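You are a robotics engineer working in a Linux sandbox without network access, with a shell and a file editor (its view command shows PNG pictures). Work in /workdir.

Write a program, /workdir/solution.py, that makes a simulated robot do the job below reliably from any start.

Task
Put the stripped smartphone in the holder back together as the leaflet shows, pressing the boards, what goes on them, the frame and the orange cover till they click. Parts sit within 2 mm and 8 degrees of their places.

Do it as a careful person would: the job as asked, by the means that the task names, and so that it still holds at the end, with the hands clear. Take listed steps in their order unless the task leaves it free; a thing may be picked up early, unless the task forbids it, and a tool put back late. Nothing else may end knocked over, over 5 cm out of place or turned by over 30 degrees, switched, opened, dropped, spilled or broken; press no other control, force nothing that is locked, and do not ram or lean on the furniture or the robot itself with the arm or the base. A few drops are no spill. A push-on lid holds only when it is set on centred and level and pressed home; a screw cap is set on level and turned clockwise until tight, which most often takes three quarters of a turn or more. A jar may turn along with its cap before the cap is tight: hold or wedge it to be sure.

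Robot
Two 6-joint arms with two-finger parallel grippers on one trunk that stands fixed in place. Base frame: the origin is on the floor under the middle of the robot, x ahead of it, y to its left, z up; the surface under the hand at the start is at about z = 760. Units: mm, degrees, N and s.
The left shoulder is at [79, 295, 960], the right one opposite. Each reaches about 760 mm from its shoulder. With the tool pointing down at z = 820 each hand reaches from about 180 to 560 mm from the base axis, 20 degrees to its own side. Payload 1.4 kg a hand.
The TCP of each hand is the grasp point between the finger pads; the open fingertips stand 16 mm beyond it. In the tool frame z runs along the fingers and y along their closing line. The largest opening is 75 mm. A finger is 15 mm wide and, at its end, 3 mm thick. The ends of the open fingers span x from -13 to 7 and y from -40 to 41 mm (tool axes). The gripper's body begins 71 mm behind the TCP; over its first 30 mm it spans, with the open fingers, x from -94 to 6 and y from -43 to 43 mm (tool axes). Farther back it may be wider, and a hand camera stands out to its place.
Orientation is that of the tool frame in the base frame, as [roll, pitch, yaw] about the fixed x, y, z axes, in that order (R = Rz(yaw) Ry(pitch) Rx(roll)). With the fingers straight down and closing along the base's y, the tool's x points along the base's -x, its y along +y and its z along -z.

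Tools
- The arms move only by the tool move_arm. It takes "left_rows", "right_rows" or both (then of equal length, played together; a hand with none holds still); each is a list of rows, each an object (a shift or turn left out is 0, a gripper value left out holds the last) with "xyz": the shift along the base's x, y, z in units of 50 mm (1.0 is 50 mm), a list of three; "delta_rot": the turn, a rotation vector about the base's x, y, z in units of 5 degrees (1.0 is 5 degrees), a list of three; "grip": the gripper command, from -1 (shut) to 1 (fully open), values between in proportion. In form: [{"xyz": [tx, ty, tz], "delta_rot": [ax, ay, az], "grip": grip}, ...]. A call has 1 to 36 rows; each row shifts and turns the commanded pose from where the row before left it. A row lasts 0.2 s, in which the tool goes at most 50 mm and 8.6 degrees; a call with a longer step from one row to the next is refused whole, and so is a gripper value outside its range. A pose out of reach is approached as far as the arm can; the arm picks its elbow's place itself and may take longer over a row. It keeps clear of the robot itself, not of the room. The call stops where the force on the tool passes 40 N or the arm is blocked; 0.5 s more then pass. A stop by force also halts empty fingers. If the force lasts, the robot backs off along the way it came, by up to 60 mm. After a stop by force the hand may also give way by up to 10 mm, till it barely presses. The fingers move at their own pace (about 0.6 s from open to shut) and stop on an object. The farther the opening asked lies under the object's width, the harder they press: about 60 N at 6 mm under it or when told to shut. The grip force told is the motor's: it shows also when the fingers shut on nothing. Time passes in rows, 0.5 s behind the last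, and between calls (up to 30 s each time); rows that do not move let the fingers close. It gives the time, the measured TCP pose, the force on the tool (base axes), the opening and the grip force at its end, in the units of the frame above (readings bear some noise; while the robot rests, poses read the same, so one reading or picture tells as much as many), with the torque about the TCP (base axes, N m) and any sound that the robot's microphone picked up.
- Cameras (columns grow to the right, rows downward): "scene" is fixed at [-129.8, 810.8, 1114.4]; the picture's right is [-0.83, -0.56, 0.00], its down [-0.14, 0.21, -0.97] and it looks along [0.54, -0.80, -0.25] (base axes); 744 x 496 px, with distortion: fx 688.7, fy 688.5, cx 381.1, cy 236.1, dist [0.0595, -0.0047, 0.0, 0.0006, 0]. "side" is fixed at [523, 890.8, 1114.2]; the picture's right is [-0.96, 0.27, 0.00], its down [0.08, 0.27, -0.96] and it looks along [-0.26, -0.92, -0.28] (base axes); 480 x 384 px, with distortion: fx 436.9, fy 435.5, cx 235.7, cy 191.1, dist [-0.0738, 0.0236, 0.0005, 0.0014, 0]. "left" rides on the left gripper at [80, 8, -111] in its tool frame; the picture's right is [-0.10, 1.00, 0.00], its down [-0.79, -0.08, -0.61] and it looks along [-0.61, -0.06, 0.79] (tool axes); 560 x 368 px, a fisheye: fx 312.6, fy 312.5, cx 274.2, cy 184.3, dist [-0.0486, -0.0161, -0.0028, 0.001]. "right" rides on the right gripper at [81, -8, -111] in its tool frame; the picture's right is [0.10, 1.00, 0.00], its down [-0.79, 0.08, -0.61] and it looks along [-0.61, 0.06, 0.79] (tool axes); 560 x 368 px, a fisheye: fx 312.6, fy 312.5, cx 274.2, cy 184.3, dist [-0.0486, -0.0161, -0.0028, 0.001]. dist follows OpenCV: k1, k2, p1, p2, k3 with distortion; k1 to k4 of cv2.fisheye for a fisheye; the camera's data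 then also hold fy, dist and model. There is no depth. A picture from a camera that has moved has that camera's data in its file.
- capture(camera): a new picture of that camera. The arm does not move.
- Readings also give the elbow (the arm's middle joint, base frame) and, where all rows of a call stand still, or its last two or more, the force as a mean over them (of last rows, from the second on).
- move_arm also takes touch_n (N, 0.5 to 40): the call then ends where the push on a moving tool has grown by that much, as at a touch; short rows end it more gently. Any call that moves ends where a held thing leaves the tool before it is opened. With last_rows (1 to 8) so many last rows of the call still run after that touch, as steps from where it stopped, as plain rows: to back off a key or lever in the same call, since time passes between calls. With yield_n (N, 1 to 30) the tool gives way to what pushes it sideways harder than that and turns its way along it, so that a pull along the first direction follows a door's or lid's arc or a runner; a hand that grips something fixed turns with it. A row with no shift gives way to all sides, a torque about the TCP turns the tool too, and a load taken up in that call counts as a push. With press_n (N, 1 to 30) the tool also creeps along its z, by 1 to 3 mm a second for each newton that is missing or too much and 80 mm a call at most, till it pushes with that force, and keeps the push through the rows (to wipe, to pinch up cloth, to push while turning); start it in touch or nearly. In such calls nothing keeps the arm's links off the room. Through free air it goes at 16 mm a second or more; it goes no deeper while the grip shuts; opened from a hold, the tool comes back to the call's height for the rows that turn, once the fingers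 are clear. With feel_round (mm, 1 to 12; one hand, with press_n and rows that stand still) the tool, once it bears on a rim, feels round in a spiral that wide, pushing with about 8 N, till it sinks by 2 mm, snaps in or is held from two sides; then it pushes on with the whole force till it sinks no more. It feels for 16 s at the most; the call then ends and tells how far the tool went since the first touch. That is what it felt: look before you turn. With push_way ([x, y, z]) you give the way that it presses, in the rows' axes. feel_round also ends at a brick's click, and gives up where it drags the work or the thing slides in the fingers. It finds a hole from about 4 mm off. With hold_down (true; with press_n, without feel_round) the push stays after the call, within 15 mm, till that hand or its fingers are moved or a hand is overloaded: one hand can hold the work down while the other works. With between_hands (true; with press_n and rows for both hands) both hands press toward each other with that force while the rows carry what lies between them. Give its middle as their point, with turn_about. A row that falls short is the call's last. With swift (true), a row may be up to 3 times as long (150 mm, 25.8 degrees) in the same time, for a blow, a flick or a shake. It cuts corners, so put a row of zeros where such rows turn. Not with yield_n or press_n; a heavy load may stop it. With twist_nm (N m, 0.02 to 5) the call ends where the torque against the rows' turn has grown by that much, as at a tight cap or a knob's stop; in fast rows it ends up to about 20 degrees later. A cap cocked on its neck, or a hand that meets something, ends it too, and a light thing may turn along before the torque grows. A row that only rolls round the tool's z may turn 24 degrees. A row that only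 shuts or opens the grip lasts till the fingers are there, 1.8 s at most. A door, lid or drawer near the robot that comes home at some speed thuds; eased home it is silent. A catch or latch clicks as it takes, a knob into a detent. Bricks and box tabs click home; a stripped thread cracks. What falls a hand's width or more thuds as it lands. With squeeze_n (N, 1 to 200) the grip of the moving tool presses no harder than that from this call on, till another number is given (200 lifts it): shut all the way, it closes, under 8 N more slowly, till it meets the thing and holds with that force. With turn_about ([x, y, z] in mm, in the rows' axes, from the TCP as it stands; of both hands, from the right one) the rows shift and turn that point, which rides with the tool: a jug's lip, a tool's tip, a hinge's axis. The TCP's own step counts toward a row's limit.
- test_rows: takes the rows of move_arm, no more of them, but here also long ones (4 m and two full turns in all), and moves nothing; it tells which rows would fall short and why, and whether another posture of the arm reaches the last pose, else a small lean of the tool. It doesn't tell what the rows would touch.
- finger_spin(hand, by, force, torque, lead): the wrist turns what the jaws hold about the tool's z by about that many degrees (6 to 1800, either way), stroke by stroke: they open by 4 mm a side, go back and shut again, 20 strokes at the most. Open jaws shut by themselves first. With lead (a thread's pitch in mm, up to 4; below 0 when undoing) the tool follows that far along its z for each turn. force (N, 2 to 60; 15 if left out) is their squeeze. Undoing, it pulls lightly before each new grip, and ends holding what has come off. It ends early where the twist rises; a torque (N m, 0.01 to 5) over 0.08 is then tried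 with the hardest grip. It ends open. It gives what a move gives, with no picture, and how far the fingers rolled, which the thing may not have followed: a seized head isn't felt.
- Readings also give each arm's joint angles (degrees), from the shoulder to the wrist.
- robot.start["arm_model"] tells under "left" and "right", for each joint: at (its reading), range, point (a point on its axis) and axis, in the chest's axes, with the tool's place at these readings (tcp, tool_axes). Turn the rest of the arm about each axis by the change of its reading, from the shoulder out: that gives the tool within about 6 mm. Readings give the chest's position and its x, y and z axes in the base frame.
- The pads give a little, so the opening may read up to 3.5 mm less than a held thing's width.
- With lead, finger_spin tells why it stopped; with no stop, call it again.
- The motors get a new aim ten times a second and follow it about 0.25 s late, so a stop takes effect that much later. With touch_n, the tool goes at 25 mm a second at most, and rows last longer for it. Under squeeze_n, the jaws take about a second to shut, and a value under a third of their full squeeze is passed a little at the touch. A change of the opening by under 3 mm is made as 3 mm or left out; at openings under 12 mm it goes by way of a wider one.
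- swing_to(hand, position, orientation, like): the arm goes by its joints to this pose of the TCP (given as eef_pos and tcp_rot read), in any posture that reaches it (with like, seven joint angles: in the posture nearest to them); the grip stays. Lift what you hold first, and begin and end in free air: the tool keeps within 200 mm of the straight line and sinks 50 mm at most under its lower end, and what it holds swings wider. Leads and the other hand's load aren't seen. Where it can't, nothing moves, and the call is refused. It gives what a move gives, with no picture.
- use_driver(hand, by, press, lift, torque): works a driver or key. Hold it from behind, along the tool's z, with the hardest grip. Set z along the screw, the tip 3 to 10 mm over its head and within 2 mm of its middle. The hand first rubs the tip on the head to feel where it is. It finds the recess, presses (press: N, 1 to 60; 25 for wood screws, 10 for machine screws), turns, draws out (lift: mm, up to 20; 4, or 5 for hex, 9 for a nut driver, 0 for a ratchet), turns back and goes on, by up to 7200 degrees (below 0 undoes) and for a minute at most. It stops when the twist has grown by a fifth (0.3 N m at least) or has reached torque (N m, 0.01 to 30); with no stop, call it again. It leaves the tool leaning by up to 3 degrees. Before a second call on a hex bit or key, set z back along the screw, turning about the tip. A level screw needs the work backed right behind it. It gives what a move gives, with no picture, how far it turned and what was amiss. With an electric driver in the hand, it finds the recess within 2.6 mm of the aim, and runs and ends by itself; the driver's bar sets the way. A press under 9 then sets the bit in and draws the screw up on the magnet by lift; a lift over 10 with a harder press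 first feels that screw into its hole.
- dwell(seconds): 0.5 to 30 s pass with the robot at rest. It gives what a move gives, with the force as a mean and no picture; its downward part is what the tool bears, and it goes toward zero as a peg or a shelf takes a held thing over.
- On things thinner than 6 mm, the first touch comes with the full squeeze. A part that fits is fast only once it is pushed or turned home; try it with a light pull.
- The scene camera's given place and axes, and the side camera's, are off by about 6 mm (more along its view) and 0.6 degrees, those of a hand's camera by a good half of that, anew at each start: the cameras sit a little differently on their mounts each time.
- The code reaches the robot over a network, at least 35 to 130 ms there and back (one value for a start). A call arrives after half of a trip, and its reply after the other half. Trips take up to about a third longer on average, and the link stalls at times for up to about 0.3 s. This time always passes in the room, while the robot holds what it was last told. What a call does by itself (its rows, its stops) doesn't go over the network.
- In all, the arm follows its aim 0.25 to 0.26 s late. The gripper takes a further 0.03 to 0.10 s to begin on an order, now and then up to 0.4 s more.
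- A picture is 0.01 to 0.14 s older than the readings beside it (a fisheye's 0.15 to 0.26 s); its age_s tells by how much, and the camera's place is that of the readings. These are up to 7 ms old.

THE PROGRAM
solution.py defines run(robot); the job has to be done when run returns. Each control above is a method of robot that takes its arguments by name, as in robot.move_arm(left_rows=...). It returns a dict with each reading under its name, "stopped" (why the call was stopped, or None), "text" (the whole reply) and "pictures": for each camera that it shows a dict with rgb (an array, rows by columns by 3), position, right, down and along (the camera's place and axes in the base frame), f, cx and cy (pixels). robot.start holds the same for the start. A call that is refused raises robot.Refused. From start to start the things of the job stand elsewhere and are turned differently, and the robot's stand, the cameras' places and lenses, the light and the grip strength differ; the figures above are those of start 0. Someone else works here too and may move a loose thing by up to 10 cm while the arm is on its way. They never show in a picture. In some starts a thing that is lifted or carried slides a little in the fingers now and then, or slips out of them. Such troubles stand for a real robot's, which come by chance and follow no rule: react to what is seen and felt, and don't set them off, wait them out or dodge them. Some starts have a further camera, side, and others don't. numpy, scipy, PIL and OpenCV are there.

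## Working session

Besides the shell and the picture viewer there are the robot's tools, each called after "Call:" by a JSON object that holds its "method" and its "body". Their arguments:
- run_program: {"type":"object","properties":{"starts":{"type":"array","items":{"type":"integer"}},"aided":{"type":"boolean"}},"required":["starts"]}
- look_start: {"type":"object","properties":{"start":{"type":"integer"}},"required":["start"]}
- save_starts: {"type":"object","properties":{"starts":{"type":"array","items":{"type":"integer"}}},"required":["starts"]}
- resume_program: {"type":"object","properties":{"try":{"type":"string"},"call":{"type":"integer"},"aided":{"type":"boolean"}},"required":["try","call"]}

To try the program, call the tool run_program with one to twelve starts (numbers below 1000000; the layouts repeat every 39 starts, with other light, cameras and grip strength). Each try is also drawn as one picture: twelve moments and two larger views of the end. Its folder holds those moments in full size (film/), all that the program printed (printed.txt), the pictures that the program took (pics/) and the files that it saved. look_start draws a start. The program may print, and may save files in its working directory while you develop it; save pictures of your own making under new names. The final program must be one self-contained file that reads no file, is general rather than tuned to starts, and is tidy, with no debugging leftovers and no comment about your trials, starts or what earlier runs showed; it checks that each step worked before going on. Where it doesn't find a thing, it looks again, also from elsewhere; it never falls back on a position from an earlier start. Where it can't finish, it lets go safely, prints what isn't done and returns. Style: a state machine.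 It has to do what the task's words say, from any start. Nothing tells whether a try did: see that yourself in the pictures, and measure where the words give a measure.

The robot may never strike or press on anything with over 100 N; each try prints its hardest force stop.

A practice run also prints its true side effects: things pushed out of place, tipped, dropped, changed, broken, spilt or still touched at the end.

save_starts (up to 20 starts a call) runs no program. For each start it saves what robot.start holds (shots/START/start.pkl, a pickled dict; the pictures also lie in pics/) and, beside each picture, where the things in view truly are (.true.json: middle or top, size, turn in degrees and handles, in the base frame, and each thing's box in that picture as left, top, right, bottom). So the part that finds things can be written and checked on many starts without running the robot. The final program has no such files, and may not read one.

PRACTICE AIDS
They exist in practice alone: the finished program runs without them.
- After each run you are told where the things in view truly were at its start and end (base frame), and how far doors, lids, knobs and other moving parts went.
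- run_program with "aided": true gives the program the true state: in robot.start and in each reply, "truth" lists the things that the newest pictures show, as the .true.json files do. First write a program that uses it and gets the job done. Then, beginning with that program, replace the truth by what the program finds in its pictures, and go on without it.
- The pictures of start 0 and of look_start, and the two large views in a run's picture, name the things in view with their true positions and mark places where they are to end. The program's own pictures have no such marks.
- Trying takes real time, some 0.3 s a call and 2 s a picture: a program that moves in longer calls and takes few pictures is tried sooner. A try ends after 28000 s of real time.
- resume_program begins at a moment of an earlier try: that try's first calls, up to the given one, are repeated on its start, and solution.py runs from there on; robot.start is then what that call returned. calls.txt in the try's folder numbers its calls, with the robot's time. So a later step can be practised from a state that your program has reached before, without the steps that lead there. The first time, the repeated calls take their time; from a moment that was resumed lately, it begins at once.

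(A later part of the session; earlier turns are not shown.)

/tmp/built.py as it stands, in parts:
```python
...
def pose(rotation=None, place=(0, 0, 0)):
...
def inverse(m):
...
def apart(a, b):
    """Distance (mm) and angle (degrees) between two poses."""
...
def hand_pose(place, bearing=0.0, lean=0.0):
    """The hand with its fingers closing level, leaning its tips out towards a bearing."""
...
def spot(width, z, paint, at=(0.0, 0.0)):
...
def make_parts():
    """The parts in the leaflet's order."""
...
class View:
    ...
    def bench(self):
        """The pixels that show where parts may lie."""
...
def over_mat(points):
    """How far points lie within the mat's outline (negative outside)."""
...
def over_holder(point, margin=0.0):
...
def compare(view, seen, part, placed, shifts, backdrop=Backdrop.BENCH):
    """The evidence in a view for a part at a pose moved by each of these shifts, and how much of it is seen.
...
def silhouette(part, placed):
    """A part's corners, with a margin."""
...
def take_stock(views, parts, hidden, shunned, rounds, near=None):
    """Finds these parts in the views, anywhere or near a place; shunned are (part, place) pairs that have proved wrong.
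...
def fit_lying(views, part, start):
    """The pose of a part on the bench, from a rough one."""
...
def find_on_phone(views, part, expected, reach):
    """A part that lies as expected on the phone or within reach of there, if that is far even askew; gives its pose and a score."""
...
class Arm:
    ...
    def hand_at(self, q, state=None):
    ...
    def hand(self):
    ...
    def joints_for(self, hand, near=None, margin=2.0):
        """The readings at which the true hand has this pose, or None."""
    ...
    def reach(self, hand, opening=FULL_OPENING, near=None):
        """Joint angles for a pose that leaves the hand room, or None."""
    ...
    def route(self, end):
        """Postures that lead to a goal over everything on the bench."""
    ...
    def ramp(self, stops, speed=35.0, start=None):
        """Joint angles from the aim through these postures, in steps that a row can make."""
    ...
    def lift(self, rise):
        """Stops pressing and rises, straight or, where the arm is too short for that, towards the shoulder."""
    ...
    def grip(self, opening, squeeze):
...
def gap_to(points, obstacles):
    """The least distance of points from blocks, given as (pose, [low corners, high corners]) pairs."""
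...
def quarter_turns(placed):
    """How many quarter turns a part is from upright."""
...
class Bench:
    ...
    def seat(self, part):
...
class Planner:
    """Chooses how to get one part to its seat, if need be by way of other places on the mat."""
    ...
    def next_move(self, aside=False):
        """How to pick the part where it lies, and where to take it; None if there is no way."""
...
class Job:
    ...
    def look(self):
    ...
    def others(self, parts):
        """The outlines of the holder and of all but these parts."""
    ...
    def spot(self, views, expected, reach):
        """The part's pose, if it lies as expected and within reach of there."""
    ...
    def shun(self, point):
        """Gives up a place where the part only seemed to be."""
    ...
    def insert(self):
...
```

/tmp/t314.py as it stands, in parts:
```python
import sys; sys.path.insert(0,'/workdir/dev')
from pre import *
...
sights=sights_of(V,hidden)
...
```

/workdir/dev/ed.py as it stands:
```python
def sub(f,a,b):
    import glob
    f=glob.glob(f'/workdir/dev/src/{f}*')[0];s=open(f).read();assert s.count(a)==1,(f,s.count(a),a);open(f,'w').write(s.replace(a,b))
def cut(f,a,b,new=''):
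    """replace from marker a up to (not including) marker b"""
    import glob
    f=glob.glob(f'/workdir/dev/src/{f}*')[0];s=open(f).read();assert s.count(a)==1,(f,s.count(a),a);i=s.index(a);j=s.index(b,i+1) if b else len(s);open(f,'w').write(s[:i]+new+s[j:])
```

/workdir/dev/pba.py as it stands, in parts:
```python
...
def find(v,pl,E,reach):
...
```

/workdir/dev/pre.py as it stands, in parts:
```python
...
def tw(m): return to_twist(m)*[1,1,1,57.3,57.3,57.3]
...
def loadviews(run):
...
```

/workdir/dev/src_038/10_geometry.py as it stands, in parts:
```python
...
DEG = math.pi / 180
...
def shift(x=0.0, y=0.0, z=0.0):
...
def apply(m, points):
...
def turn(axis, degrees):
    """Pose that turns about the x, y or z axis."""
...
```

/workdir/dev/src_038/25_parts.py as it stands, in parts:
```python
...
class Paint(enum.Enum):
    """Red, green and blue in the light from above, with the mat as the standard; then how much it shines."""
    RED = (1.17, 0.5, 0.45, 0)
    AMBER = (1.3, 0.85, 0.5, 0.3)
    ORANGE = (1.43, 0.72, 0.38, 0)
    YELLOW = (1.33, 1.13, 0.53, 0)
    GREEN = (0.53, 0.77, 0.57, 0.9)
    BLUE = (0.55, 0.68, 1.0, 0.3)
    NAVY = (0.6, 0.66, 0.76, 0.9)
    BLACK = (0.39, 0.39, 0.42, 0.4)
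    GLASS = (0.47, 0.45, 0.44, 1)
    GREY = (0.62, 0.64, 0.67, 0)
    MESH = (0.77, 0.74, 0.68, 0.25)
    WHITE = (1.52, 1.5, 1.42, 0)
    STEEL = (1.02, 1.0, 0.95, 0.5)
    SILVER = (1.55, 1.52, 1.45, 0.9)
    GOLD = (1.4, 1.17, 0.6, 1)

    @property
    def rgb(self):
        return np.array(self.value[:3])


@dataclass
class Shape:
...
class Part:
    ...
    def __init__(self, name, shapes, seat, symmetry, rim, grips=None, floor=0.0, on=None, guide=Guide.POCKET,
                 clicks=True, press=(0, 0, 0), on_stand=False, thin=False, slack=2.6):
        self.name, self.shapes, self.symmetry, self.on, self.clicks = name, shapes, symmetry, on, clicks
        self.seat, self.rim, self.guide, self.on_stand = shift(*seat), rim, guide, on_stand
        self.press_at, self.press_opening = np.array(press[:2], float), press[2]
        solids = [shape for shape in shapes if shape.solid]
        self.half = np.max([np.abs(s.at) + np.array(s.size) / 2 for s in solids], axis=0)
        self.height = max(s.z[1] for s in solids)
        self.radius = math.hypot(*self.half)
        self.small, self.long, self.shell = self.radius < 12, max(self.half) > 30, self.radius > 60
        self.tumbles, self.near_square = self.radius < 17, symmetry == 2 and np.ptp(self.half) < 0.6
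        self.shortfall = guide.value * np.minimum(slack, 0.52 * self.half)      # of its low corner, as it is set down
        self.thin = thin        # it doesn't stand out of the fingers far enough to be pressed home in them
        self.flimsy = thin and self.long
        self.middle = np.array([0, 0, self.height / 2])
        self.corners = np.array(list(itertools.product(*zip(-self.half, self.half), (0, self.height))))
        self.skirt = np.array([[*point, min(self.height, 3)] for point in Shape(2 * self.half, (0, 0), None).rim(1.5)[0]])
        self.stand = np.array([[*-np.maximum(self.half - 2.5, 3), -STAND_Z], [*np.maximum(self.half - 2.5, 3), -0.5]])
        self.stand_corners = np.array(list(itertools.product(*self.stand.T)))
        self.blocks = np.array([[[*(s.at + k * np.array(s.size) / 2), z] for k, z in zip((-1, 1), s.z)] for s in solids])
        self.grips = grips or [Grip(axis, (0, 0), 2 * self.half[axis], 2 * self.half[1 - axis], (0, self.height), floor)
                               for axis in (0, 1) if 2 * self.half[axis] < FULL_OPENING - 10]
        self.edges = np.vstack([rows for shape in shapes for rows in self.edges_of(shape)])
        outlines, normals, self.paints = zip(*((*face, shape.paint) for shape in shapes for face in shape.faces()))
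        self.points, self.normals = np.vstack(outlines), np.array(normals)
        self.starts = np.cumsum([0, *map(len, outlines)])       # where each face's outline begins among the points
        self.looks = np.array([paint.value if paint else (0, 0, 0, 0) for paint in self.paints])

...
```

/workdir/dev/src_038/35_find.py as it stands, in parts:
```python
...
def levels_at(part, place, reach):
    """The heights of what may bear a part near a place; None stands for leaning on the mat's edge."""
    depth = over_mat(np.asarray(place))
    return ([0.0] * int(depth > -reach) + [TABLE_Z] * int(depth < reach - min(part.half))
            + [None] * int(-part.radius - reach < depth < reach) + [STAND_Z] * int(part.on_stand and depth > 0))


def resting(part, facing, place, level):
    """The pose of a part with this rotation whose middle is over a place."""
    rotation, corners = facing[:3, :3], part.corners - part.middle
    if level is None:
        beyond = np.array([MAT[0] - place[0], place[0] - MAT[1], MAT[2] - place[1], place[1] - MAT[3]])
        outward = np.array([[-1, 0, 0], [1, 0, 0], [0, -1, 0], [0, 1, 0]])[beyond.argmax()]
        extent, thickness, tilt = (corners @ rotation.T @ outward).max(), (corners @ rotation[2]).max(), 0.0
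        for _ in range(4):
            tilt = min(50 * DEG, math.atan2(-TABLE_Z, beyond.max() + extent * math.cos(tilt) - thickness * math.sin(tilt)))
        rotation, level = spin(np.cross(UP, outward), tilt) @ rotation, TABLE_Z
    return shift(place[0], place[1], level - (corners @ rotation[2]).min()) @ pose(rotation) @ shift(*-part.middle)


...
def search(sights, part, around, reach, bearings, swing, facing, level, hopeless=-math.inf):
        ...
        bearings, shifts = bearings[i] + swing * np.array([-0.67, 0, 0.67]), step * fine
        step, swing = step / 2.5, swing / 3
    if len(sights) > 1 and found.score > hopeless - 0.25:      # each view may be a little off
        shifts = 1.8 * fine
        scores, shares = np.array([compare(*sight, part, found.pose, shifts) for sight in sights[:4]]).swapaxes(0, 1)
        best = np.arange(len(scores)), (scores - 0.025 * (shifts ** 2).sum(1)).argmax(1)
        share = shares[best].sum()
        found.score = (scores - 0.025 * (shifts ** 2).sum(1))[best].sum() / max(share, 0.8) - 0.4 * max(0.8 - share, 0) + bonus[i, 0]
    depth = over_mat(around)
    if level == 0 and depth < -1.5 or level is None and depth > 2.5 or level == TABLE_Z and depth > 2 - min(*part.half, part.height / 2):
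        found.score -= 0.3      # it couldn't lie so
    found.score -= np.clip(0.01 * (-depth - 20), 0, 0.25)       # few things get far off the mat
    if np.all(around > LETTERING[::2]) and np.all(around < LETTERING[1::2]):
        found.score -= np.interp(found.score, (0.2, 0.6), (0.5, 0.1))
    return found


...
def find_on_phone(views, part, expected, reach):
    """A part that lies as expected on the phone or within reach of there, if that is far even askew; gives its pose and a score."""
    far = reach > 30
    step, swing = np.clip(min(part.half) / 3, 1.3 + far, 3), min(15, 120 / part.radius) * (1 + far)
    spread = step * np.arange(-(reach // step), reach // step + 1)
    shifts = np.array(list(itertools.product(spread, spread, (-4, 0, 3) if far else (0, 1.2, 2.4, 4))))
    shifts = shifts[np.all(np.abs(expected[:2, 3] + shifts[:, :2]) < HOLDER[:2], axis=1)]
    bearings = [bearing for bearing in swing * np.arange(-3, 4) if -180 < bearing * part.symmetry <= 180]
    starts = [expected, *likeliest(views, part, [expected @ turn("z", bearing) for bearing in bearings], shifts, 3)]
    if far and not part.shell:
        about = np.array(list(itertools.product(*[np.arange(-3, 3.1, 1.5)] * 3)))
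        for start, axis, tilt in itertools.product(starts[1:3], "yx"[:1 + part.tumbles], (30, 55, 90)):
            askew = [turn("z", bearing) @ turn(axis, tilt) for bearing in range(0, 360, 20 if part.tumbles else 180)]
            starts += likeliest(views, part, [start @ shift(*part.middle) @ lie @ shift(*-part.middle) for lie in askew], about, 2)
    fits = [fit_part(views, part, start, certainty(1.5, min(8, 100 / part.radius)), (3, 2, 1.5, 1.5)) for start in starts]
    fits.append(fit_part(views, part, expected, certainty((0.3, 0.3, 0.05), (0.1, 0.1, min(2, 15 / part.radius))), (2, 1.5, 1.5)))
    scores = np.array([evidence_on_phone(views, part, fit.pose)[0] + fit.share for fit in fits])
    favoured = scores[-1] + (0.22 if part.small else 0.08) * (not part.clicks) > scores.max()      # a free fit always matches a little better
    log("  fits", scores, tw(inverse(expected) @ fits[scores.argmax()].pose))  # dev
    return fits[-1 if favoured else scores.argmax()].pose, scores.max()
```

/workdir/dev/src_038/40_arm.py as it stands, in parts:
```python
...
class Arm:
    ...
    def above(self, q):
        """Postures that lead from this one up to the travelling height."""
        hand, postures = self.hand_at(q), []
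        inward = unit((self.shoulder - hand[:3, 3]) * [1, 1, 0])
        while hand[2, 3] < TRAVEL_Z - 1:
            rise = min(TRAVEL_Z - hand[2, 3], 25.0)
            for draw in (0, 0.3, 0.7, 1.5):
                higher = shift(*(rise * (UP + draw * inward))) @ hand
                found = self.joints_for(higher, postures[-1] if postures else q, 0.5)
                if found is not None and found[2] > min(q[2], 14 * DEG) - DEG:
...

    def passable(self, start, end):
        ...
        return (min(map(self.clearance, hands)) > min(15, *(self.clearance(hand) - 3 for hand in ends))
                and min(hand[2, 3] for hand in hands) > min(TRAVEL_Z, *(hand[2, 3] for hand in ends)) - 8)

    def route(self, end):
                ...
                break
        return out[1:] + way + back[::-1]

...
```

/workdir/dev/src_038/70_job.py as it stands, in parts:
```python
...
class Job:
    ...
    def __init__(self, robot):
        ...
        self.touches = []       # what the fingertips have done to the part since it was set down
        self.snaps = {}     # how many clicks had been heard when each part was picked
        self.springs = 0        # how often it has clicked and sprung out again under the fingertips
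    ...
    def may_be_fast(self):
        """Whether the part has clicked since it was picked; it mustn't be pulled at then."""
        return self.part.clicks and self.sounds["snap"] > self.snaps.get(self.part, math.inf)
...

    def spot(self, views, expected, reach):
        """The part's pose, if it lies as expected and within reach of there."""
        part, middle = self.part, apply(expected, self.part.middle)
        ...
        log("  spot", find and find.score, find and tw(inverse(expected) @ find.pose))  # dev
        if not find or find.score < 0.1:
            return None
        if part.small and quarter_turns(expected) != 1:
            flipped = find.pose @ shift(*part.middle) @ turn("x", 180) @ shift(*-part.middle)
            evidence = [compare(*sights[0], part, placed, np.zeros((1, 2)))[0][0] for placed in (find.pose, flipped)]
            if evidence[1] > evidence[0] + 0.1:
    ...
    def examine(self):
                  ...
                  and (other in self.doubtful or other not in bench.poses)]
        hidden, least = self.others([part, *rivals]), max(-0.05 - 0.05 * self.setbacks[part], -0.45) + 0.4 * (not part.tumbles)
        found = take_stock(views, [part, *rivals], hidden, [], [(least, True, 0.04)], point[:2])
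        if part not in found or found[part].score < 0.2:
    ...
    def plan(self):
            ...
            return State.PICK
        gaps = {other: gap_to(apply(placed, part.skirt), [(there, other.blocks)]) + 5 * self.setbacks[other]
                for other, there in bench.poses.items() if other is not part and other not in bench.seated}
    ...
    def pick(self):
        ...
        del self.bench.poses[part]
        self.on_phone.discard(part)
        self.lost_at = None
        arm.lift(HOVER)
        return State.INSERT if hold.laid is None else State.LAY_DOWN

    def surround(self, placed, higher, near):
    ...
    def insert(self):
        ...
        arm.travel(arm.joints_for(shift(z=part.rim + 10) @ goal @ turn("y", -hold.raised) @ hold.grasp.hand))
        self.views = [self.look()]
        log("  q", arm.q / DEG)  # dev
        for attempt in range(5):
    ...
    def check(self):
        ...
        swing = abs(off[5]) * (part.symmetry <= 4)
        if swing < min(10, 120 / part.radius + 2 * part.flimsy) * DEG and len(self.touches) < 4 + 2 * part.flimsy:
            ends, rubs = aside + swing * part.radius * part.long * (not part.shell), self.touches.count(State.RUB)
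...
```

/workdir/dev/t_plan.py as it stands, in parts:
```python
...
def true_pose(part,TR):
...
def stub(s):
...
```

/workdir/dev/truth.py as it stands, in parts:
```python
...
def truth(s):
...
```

```bash
cd /workdir/dev; cat > /tmp/e1.py <<'E'
import sys; sys.path.insert(0,'/workdir/dev')
from ed import *
# travel with cargo
sub('40','''    @property
    def shoulder(self):''','''    @property
    def travel_z(self):
        return TRAVEL_Z + 14 * bool(self.gripped)

    @property
    def shoulder(self):''')
sub('40','''        while hand[2, 3] < TRAVEL_Z - 1:
            rise = min(TRAVEL_Z - hand[2, 3], 25.0)''','''        while hand[2, 3] < self.travel_z - 1:
            rise = min(self.travel_z - hand[2, 3], 25.0)''')
sub('40','> min(TRAVEL_Z, *(hand','> min(self.travel_z, *(hand')
sub('40','''        return out[1:] + way + back[::-1]''','''        return out[1:] + way + back[-1:] * 2 * bool(self.gripped) + back[::-1]      # a load waits for the lagging arm, then sinks''')
# clicks count only at the seat
sub('70','''        self.on_phone.discard(part)
        self.lost_at = None
        arm.lift(HOVER)
''','''        self.on_phone.discard(part)
        self.lost_at = None
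        arm.lift(HOVER)
        del self.snaps[part]
''')
sub('70','''        self.views = [self.look()]
        log("  q"''','''        self.views, self.snaps[part] = [self.look()], self.sounds["snap"]
        log("  q"''')
sub('70','''# how many clicks had been heard when each part was picked''','''# how many clicks had been heard when each part came to its seat''')
sub('70','''"""Whether the part has clicked since it was picked; it mustn't be pulled at then."""''','''"""Whether the part has clicked since it came to its seat; it mustn't be pulled at then."""''')
# spot again where the find is at the end of the search
sub('70','''        if not find or find.score < 0.1:
            return None
''','''        if not find or find.score < 0.1:
            return None
        if again and not part.small and np.abs(apply(find.pose, part.middle) - middle)[:2].max() > 0.75 * reach:
            return self.spot(views, find.pose, reach, again - 1)
''')
sub('70','''    def spot(self, views, expected, reach):
        """The part's pose, if it lies as expected and within reach of there."""''','''    def spot(self, views, expected, reach, again=3):
        """The part's pose, if it lies as expected and within reach of there; a large one is followed farther."""''')
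sub('70','''flipped = find.pose @ shift(*part.middle) @ turn("x", 180) @ shift(*-part.middle)
            evidence = [compare(*sights[0], part, placed, np.zeros((1, 2)))[0][0] for placed in (find.pose, flipped)]''',
'''evidence = [compare(*sights[0], part, placed, np.zeros((1, 2)))[0][0] for placed in (find.pose, find.pose @ part.flip)]''')
sub('25','''        self.corners = np.array(list(itertools.product(*zip(-self.half''','''        self.flip = shift(*self.middle) @ turn("x", 180) @ shift(*-self.middle)
        self.feet = np.outer((-1, 1), [0, self.half[1] - 2.5, 0]) if self.flimsy else self.middle[None]       # what has to be borne
        self.corners = np.array(list(itertools.product(*zip(-self.half''')
sub('35','''    if far and not part.shell:''','''    starts += [expected @ part.flip] * (part.small and reach > 15)      # a jolt may have turned it over in its pocket
    if far and not part.shell:''')
sub('35','''"yx"[:1 + part.tumbles], (30, 55, 90)):''','''"yx"[:1 + part.tumbles], (30, 55, 90)):''')
sub('70','''        if swing < min(10, 120 / part.radius + 2 * part.flimsy) * DEG and len(self.touches) < 4 + 2 * part.flimsy:''',
'''        near = swing < min(10, 120 / part.radius + 2 * part.flimsy) * DEG and not quarter_turns(placed)
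        if near and len(self.touches) < 4 + 2 * part.flimsy:''')
# the strip bridging the mat's edge
sub('35','''[None] * int(-part.radius - reach < depth < reach)''','''[None] * int(-part.radius - reach < depth < reach + part.radius * part.flimsy)''')
sub('35','''    if level is None:
        beyond =''','''    if level is None and part.flimsy:       # it spans the edge from plug to plug
        way = np.sign(np.diff(over_mat(place[:2] + (part.feet @ rotation.T)[:, :2]))[0])
        rotation, level = rotation @ turn("x", way * -TABLE_Z / np.ptp(part.feet) / DEG)[:3, :3], TABLE_Z
    elif level is None:
        beyond =''')
sub('35','''    depth = over_mat(around)
    if level == 0 and depth < -1.5 or level is None and depth > 2.5 or level == TABLE_Z and depth > 2 - min(*part.half, part.height / 2):
        found.score -= 0.3      # it couldn't lie so
    found.score -= np.clip(0.01 * (-depth - 20), 0, 0.25)       # few things get far off the mat
''','''    low, high = np.sort(over_mat(apply(found.pose, part.feet)))[[0, -1]]
    if level == 0 and low < -1.5 - 2 * part.flimsy or level is None and low > 2.5 or \\
            level == TABLE_Z and high > 2 - min(*part.half, part.height / 2):
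        found.score -= 0.3      # it couldn't lie so
    found.score -= np.clip(0.01 * (-high - 20), 0, 0.25)        # few things get far off the mat
    found.score -= 0.5 * over_holder(around, -2)
''')
sub('70','''        hidden, least = self.others([part, *rivals]), max(-0.05 - 0.05 * self.setbacks[part], -0.45) + 0.4 * (not part.tumbles)
''','''        hidden, doubt = self.others([part, *rivals]), 0.05 * self.setbacks[part]
        least = max(-0.05 - doubt, -0.45) if part.tumbles else max(0.35 - doubt, 0.12)
''')
sub('70','''        gaps = {other: gap_to(apply(placed, part.skirt)''','''        if self.examined[0] is part and self.examined[1] < 0.25 and not part.tumbles:
            return self.shun(bench.poses.pop(part)[:3, 3])
        gaps = {other: gap_to(apply(placed, part.skirt)''')
E
python /tmp/e1.py; cat /tmp/t314.py; grep -n "def turn" -A6 src/10_geometry.py; cat sm.py | head -20
```

```text
import sys; sys.path.insert(0,'/workdir/dev')
from pre import *
A=loadviews('037_start314')
V=A[:12]
parts=make_parts()
TR=truth(2)
from t_plan import true_pose
hidden=[HOLDER_CORNERS,KNOB_CORNERS]+[silhouette(p,true_pose(p,TR)[0]) for p in parts if p.name!='main camera']
sights=sights_of(V,hidden)
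ch=Chart(sights); print(np.array(ch.specks(12)).tolist())
p=[p for p in parts if p.name=='main camera'][0]
S.DEBUG=2
at=np.array([-195,94.])
print(search_lies(best_sights(sights,p,at),p,at,0,-2,0.15))
print([(v.n,np.linalg.norm(v.eye-[*at,0]).round()) for v,_ in best_sights(sights,p,at)])
cv2.imwrite('/tmp/a.png',cv2.resize(np.uint8(255*ch.strange[::-1,::-1]),None,fx=3,fy=3))
51:def turn(axis, degrees):
52-    """Pose that turns about the x, y or z axis."""
53-    return pose(spin(np.eye(3)["xyz".index(axis)], degrees * DEG))
54-
55-
56-def from_vector(vector):
57-    angle = math.sqrt(vector @ vector)
"""sm.py 'RUN*' [part]: one line a run: for each part the states it went through and its time"""
import sys,glob,re
ab=dict(PICK='p',INSERT='I',CHECK='c',PRESS='P',RUB='R',LAY_DOWN='L',EXAMINE='E',SURVEY='S',RECOVER='X',PLAN='',NEXT='',FINISH='F',REVIEW='V',CALIBRATE='')
for d in sorted(glob.glob('/workdir/runs/'+sys.argv[1])):
    out=[];cur=None
    for l in open(d+'/log.txt'):
        m=re.match(r'== (\w+) (.*) t ([\d.]+)',l)
        if m:
            st,p,t=m[1],m[2][:4],float(m[3])
            if st=='NEXT': continue
            if p!=cur: out.append([p,'',t]);cur=p
            out[-1][1]+=ab.get(st,st[0].lower())
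        elif l.startswith('TROUBLE'): out[-1][1]+='!'
        elif l.startswith('SKIP'): out[-1][1]+='#'
        elif l.startswith('END'): out.append(['end','',float(l.split()[2])])
    print(d.split('start')[-1],' '.join(f'{a[0]}:{a[1]}({b[2]-a[2]:.0f})' if a[1] not in('pIc','pIcPc') or b[2]-a[2]>110 else a[0][:2] for a,b in zip(out,out[1:]) if a[0]!='None'))
```

```bash
cd /workdir/dev; cat > /tmp/t327.py <<'E'
import sys; sys.path.insert(0,'/workdir/dev')
from pre import *
from t_plan import true_pose,stub
import glob
for run,L in (('038_start327',15),('038_start332',20),('038_start333',21),('038_start324',12)):
    A=loadviews(run)
    parts=make_parts(); TR=truth(L)
    p=[p for p in parts if p.name=='link strip'][0]
    tp=true_pose(p,TR)[0]
    hidden=[HOLDER_CORNERS,KNOB_CORNERS]+[silhouette(q,true_pose(q,TR)[0]) for q in parts if q is not p]
    t=time.time()
    f=take_stock(A[:12],[p],hidden,[],SURVEY_ROUNDS)
    print(run,'true',tw(tp),'feet',over_mat(apply(tp,p.feet)),'found',[(round(x.score,2),x.level,tw(x.pose),x.pose[2,:3]) for x in f.values()],round(time.time()-t,1))
    if L==15:
        ns=[v for v in A if v.tag[1]=='link strip']
        c=apply(tp,p.middle)
        near=[v for v in ns if hasattr(v,'target') and np.linalg.norm(v.target-c)<20]
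        print([v.n for v in near])
        for k in range(0,len(near),3):
            f=take_stock(near[k:k+3],[p],hidden,[],[(0.1,True,0.04)],c[:2])
            print('  exam',[(round(x.score,2),x.level,tw(x.pose),x.pose[2,:3],fit_lying(near[k:k+3],p,x.pose)[2]) for x in f.values()])
        arms,b=stub(L)
        q=[q for q in b.parts if q.name==p.name][0]
        b.poses[q]=list(f.values())[0].pose
        h=Planner(b,arms,q).next_move(); print(h and (h.kind,h.cost,h.grasp.grip.floor,apply(h.turned@h.grasp.hand,TIP)))
E
python /tmp/t327.py 2>&1 | tail -20
```

```text
038_start327 true [-178.     12.     -6.      0.      0.   -136.01] feet [-10.99  35.39] found [(np.float64(0.75), None, array([-178.81,   12.24,   -2.78,   -4.89,   -1.98,   43.98]), array([ 0.  , -0.09,  1.  ]))] 3.5
Traceback (most recent call last):
  File "/tmp/t327.py", line 17, in <module>
    near=[v for v in ns if hasattr(v,'target') and np.linalg.norm(v.target-c)<20]
                                                                  ~~~~~~~~^~
TypeError: unsupported operand type(s) for -: 'NoneType' and 'float'
```

```bash
cd /workdir/dev; sed -i "s/hasattr(v,'target')/getattr(v,'target',None) is not None/" /tmp/t327.py; python /tmp/t327.py 2>&1 | tail -20
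```

```text
038_start327 true [-178.     12.     -6.      0.      0.   -136.01] feet [-10.99  35.39] found [(np.float64(0.75), None, array([-178.81,   12.24,   -2.78,   -4.89,   -1.98,   43.98]), array([ 0.  , -0.09,  1.  ]))] 3.4
[921, 923, 925, 966, 968, 971]
  exam [(np.float64(0.3), None, array([-178.54,    9.53,   -2.78,   -4.93,   -1.83,   40.64]), array([ 0.  , -0.09,  1.  ]), array([-0.02, -0.09,  1.  , -3.09]))]
  exam []
Traceback (most recent call last):
  File "/tmp/t327.py", line 24, in <module>
    b.poses[q]=list(f.values())[0].pose
               ~~~~~~~~~~~~~~~~^^^
IndexError: list index out of range
```

```bash
cd /workdir/dev; python bv.py 038_start327 -180 12 900 975
```

```text
(no output)
```

View /tmp/a.png

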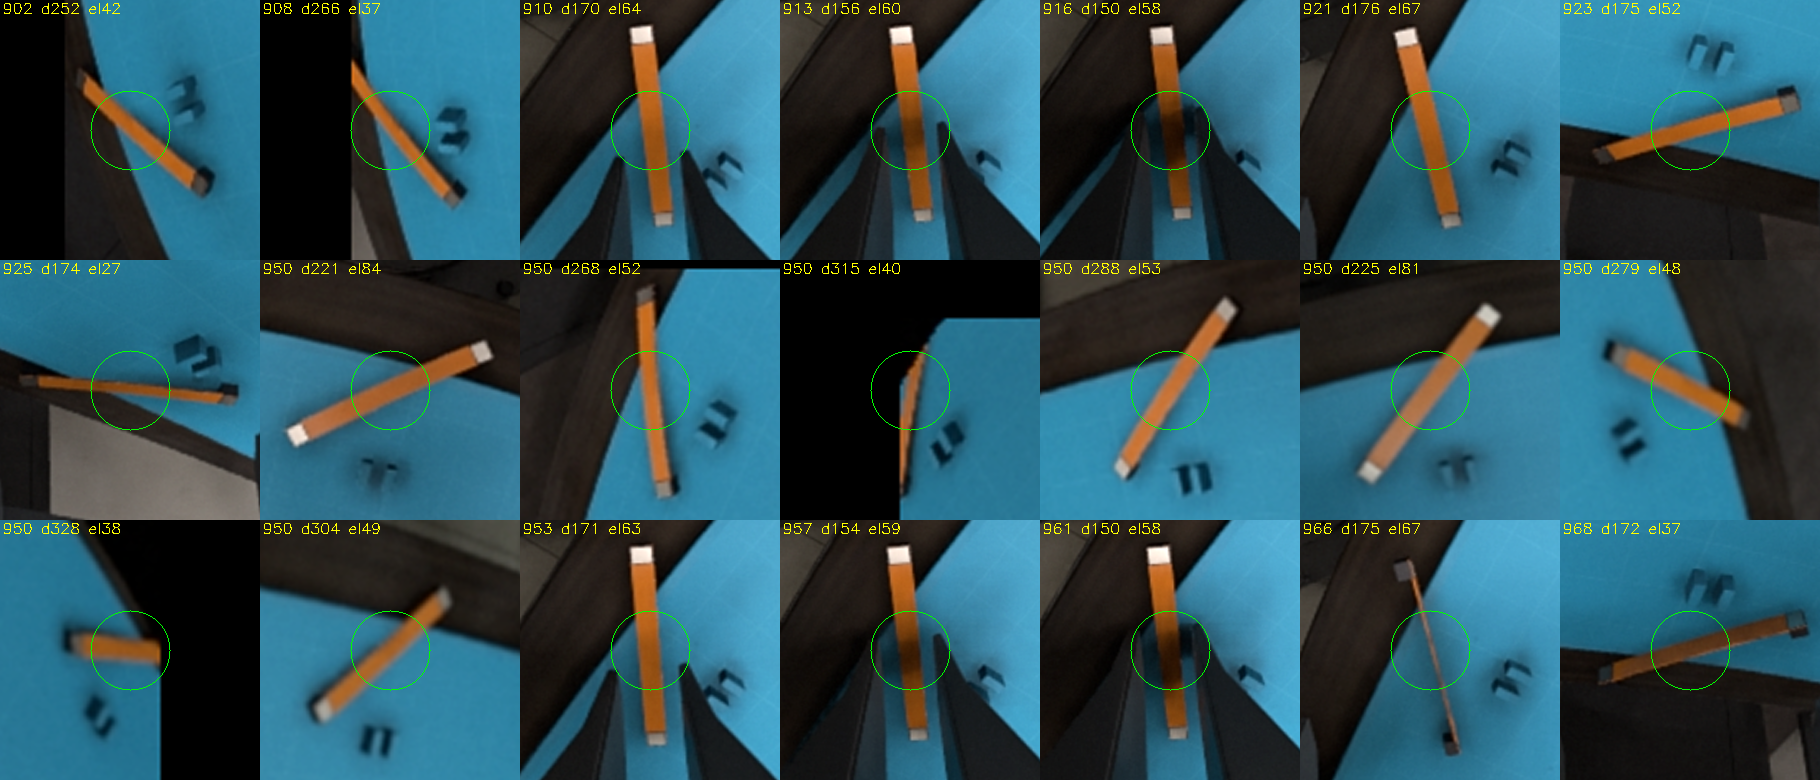

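```bash
cd /workdir/dev; python - <<'E'
from ed import *
sub('70','max(0.35 - doubt, 0.12)','max(0.35 - 0.1 * part.flimsy - doubt, 0.12)')
E
cat > /tmp/t327.py <<'E'
import sys; sys.path.insert(0,'/workdir/dev')
from pre import *
from t_plan import true_pose,stub
import glob
runs={}
for d in sorted(glob.glob('/workdir/runs/03[5-8]_start*')): runs[int(d.split('start')[1])%39]=d.split('/')[-1]
for L in (15,8,12,20,21,27,30,32,35,3,5):
    if L not in runs: continue
    run=runs[L]
    A=loadviews(run)
    arms,b=stub(L); parts=b.parts; TR=truth(L)
    p=[p for p in parts if p.name=='link strip'][0]
    tp=true_pose(p,TR)[0]
    hidden=[HOLDER_CORNERS,KNOB_CORNERS]+[silhouette(q,true_pose(q,TR)[0]) for q in parts if q is not p]
    f=take_stock(A[:12],[p],hidden,[],SURVEY_ROUNDS)
    print(run,L,'true',tw(tp)[[0,1,2,5]],'feet',over_mat(apply(tp,p.feet)),'found',[(round(float(x.score),2),x.level,x.pose[:3,3],x.pose[2,:3]) for x in f.values()])
    if f:
        b.poses={p:list(f.values())[0].pose}
        h=Planner(b,arms,p).next_move(); print('    ',h and (h.kind,round(h.cost,1),h.grasp.grip.floor,apply(h.turned@h.grasp.hand,TIP),over_mat(apply(h.turned@h.grasp.hand,TIP)),h.laid is not None))
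E
python /tmp/t327.py 2>&1 | tail -30; grep -h -A8 "^== PICK link" ../runs/03[78]_start{324,332,333,320}/log.txt 2>/dev/null| grep "shut\|missed\|spot" | head -20
```

```text
038_start327 15 true [-178.     12.     -6.   -136.01] feet [-10.99  35.39] found [(0.75, None, array([-178.81,   12.24,   -2.78]), array([ 0.  , -0.09,  1.  ]))]
     (('left', 0, -90, -1), np.float64(-6.7), 1.8, array([-179.7 ,   13.17,    0.42]), np.float64(10.495281687000613), True)
037_start320 8 true [-193.    -45.     -6.   -167.01] feet [-10.31   4.71] found [(0.65, None, array([-193.52,  -44.7 ,   -2.78]), array([ 0.  , -0.09,  1.  ]))]
     (('left', 0, -90, -1), np.float64(-5.0), 1.8, array([-193.83,  -43.45,    0.42]), np.float64(-3.632521616104839), True)
038_start324 12 true [-185.   -193.     -6.   -126.01] feet [-21.8  32.2] found [(0.97, None, array([-185.38, -193.73,   -2.78]), array([ 0.  , -0.09,  1.  ]))]
     (('right', 0, -90, -1), np.float64(-4.1), 1.8, array([-186.42, -192.97,    0.42]), np.float64(3.7761269276699636), True)
038_start332 20 true [-181.  -25.   -6.  -51.] feet [-16.74  35.14] found [(0.75, None, array([-181.39,  -25.7 ,   -2.78]), array([ 0.  , -0.09,  1.  ]))]
     (('left', 0, 90, -2), np.float64(-0.0), 1.8, array([-176.19,  -21.55,    1.38]), np.float64(14.008184629304083), False)
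038_start333 21 true [  78. -259.   -6.  -31.] feet [ 19.09 -15.29] found [(0.65, None, array([  78.39, -259.47,   -2.78]), array([0.  , 0.09, 1.  ]))]
     (('right', 0, 90, 2), np.float64(3.1), 1.8, array([  74.36, -265.92,    1.97]), np.float64(5.542765034304352), False)
035_start261 27 true [-178.  -20.   -6.   34.] feet [30.87 -6.47] found [(0.72, None, array([-178.56,  -18.95,   -2.78]), array([ 0.  , -0.09,  1.  ]))]
     (('right', 0, 90, 1), np.float64(-0.3), 1.8, array([-173.15,  -26.98,    1.16]), np.float64(17.05412050510668), False)
036_start303 30 true [-164.  219.   -5.  -65.] feet [-4.05 56.45] found [(0.72, None, array([-165.55,  219.22,   -2.78]), array([ 0.  , -0.09,  1.  ]))]
     (('left', 0, -90, -1), np.float64(-0.0), 1.8, array([-166.74,  218.72,    0.42]), np.float64(23.457434048790077), True)
035_start266 32 true [-192. -103.   -6.  -36.] feet [-21.42  17.82] found [(0.95, None, array([-192.13, -102.68,   -2.78]), array([ 0.  , -0.09,  1.  ]))]
     (('right', 0, -90, -2), np.float64(-0.0), 1.8, array([-188.16,  -97.34,    1.38]), np.float64(2.0420238386373626), False)
036_start308 35 true [-168.    -25.     -6.    102.01] feet [ 54.85 -10.45] found [(1.01, None, array([-167.9 ,  -25.53,   -2.78]), array([ 0.  , -0.09,  1.  ]))]
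     (('left', 0, 90, 0), np.float64(-1.9), 1.8, array([-159.48,  -23.63,    1.81]), np.float64(30.715649605873693), False)
037_start315 3 true [-48.   184.     0.   -83.01] feet [109.07  94.77] found [(0.9, 0.0, array([-48.56, 184.42,   0.  ]), array([0., 0., 1.]))]
     (('left', 0, -90, 2), np.float64(-5.6), 1.8, array([-47.57, 184.55,   3.55]), np.float64(127.46819450695273), True)
037_start317 5 true [-129.   -122.      0.    104.01] feet [93.59 28.81] found [(1.11, 0.0, array([-129.26, -122.  ,    0.  ]), array([0., 0., 1.]))]
     (('right', 0, -90, 0), np.float64(-5.7), 1.8, array([-130.23, -122.24,    2.05]), np.float64(59.96974651183834), True)
  spot 0.99 [-0.41 -1.13  0.    0.    0.   -1.49]
  shut -1.1 out 1.81 1.8
  spot on holder 0.89 0.28 [ 0.33  0.4   0.24 -1.64  0.38 -0.2 ]
  shut -1.1 out 3.67 3.2
  spot 0.45 [-0.22  0.18  0.    0.    0.   -0.5 ]
  shut -0.9 out 3.53 1.8
  spot 0.6 [-0.09 -0.38 -0.04  0.    0.    0.  ]
  shut -1.0 out 2.93 1.8
  spot 0.86 [ 0.06  0.27 -0.02 -0.04  0.05  0.49]
  shut -1.1 out 2.53 1.8
```

```bash
cd /workdir/dev; cat > /tmp/t9.py <<'E'
import sys; sys.path.insert(0,'/workdir/dev')
from pre import *
from t_plan import true_pose,stub
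V={v.n:v for v in loadviews('038_start330')}
for L in (18,30,4):
    arms,b=stub(L)
    part=[p for p in b.parts if p.name.startswith('vib')][0]; goal=b.seat(part)
    if L==18:
        for grp in ([1175,1177,1183,1188],[1190,1192,1202,1204],[1212,1214,1216,1222],[392,394,399,404]):
            p,s=find_on_phone([V[n] for n in grp],part,goal,21); print(grp,round(s,2),tw(inverse(goal)@p),0.02*min(apart(goal,p)[0],16)-0.05)
    b.seated=[p for p in b.parts[:12] if p is not part]
    b.poses={p:b.seat(p) for p in b.seated}; b.poses[part]=goal@part.flip
    h=Planner(b,arms,part).next_move(); print(L,'flip',h and (h.kind,round(h.cost,1),h.settled[2,:3]))
    for name in ('mid frame','rear cover','link strip'):
        p=[p for p in b.parts if p.name==name][0]
        h=Planner(b,arms,p).holds[0]; arm=h.arm
        end=arm.joints_for(shift(z=p.rim+10)@b.seat(p)@turn('y',-h.raised)@h.grasp.hand)
        arm.aim=arm.reach(hand_pose((-120,250*arm.side,45),0,0)); arm.q=arm.aim
        for g in (None,50):
            arm.gripped=g
            r=arm.ramp(arm.route(end)); print(L,name,g,len(r),np.array([arm.hand_at(q)[2,3] for q in r]).round())
        arm.gripped=None
E
python /tmp/t9.py 2>&1 | tail -30; python build.py /tmp/built.py; python -m pyflakes /tmp/built.py 2>&1 | head
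```

```text
[1175, 1177, 1183, 1188] 0.12 [  -0.04   -0.01    5.26 -176.69    0.     -0.51] 0.055276631562063444
[1190, 1192, 1202, 1204] 0.14 [  0.67   0.3    4.9  179.46  -0.     1.03] 0.049099476850801696
[1212, 1214, 1216, 1222] 0.2 [  0.22   0.68   5.27 177.26  -0.01   1.02] 0.056262897979516974
[392, 394, 399, 404] 0.38 [-0.8   0.43  0.02  0.   -0.02  0.  ] -0.03178488519471442
18 flip (('right', 1, 180, -14), np.float64(24.5), array([-1.,  0.,  0.]))
18 mid frame None 17 [56. 68. 66. 64. 63. 62. 62. 62. 63. 63. 64. 65. 66. 67. 68. 68. 56.]
18 mid frame 50 21 [57. 70. 82. 80. 78. 77. 77. 76. 76. 77. 77. 78. 79. 80. 80. 81. 81. 81. 81. 69. 56.]
18 rear cover None 17 [56. 68. 66. 64. 63. 62. 62. 62. 63. 63. 64. 65. 66. 67. 68. 68. 60.]
18 rear cover 50 21 [57. 70. 82. 80. 78. 77. 77. 76. 77. 77. 78. 78. 79. 80. 81. 82. 82. 82. 82. 71. 60.]
18 link strip None 17 [56. 68. 66. 64. 63. 62. 62. 62. 63. 63. 64. 65. 66. 67. 68. 68. 53.]
18 link strip 50 22 [57. 70. 82. 80. 78. 77. 77. 76. 76. 77. 78. 78. 79. 80. 81. 82. 82. 82. 82. 78. 65. 53.]
30 flip (('left', 1, 180, -14), np.float64(25.2), array([-1.,  0.,  0.]))
30 mid frame None 24 [ 56.  68.  93. 117. 138. 136. 135. 134. 133. 133. 133. 133. 134. 136. 137. 139. 140. 142. 144. 126. 108.  88.  68.  56.]
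30 mid frame 50 29 [ 57.  70.  82. 106. 128. 148. 146. 144. 143. 142. 142. 142. 143. 144. 145. 146. 148. 150. 151. 153. 137. 120. 101.  82.  82.  82.  81.  68.  56.]
30 rear cover None 24 [ 56.  68.  93. 117. 138. 136. 135. 134. 133. 133. 133. 133. 134. 136. 137. 139. 140. 142. 144. 126. 108.  88.  68.  60.]
30 rear cover 50 28 [ 57.  70.  82. 106. 128. 148. 146. 144. 143. 142. 142. 142. 143. 144. 145. 146. 148. 150. 151. 153. 137. 120. 101.  82.  82.  82.  71.  60.]
30 link strip None 24 [ 56.  68.  93. 117. 138. 136. 135. 134. 133. 133. 133. 134. 135. 136. 138. 139. 141. 143. 145. 127. 108.  89.  68.  53.]
30 link strip 50 29 [ 57.  70.  82. 106. 128. 148. 146. 144. 143. 143. 143. 143. 144. 145. 146. 147. 149. 151. 153. 154. 138. 120. 102.  82.  82.  82.  78.  65.  53.]
4 flip (('left', 1, 180, -14), np.float64(24.5), array([-1.,  0.,  0.]))
4 mid frame None 16 [56. 68. 69. 70. 71. 71. 72. 72. 72. 72. 71. 71. 70. 69. 68. 56.]
4 mid frame 50 21 [53. 62. 70. 82. 83. 84. 85. 85. 86. 86. 86. 86. 85. 84. 84. 82. 81. 81. 81. 69. 56.]
4 rear cover None 16 [56. 68. 69. 70. 71. 71. 72. 72. 72. 72. 71. 71. 70. 69. 68. 60.]
4 rear cover 50 21 [53. 62. 70. 82. 83. 84. 85. 86. 86. 86. 86. 86. 86. 85. 84. 83. 82. 82. 82. 71. 60.]
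4 link strip None 16 [56. 68. 70. 73. 74. 75. 76. 77. 77. 76. 75. 74. 72. 70. 68. 52.]
4 link strip 50 22 [53. 62. 70. 82. 85. 87. 89. 90. 91. 91. 91. 91. 90. 89. 87. 85. 82. 82. 82. 77. 65. 52.]
unused: []
undefined: []
2614 lines; longest 142
python3.13: No module named pyflakes
```

```bash
cd /workdir/dev; rm -rf src_039; cp -r src src_039; cat ../solution.py; df -h /workdir | tail -1
```

```text
import sys; sys.path.insert(0,'/workdir/dev')
def run(robot):
    import aid; aid.go(robot, cheat=False, limit=2500, most=9)
/dev/vda        252G   57G   25G  70% /
```

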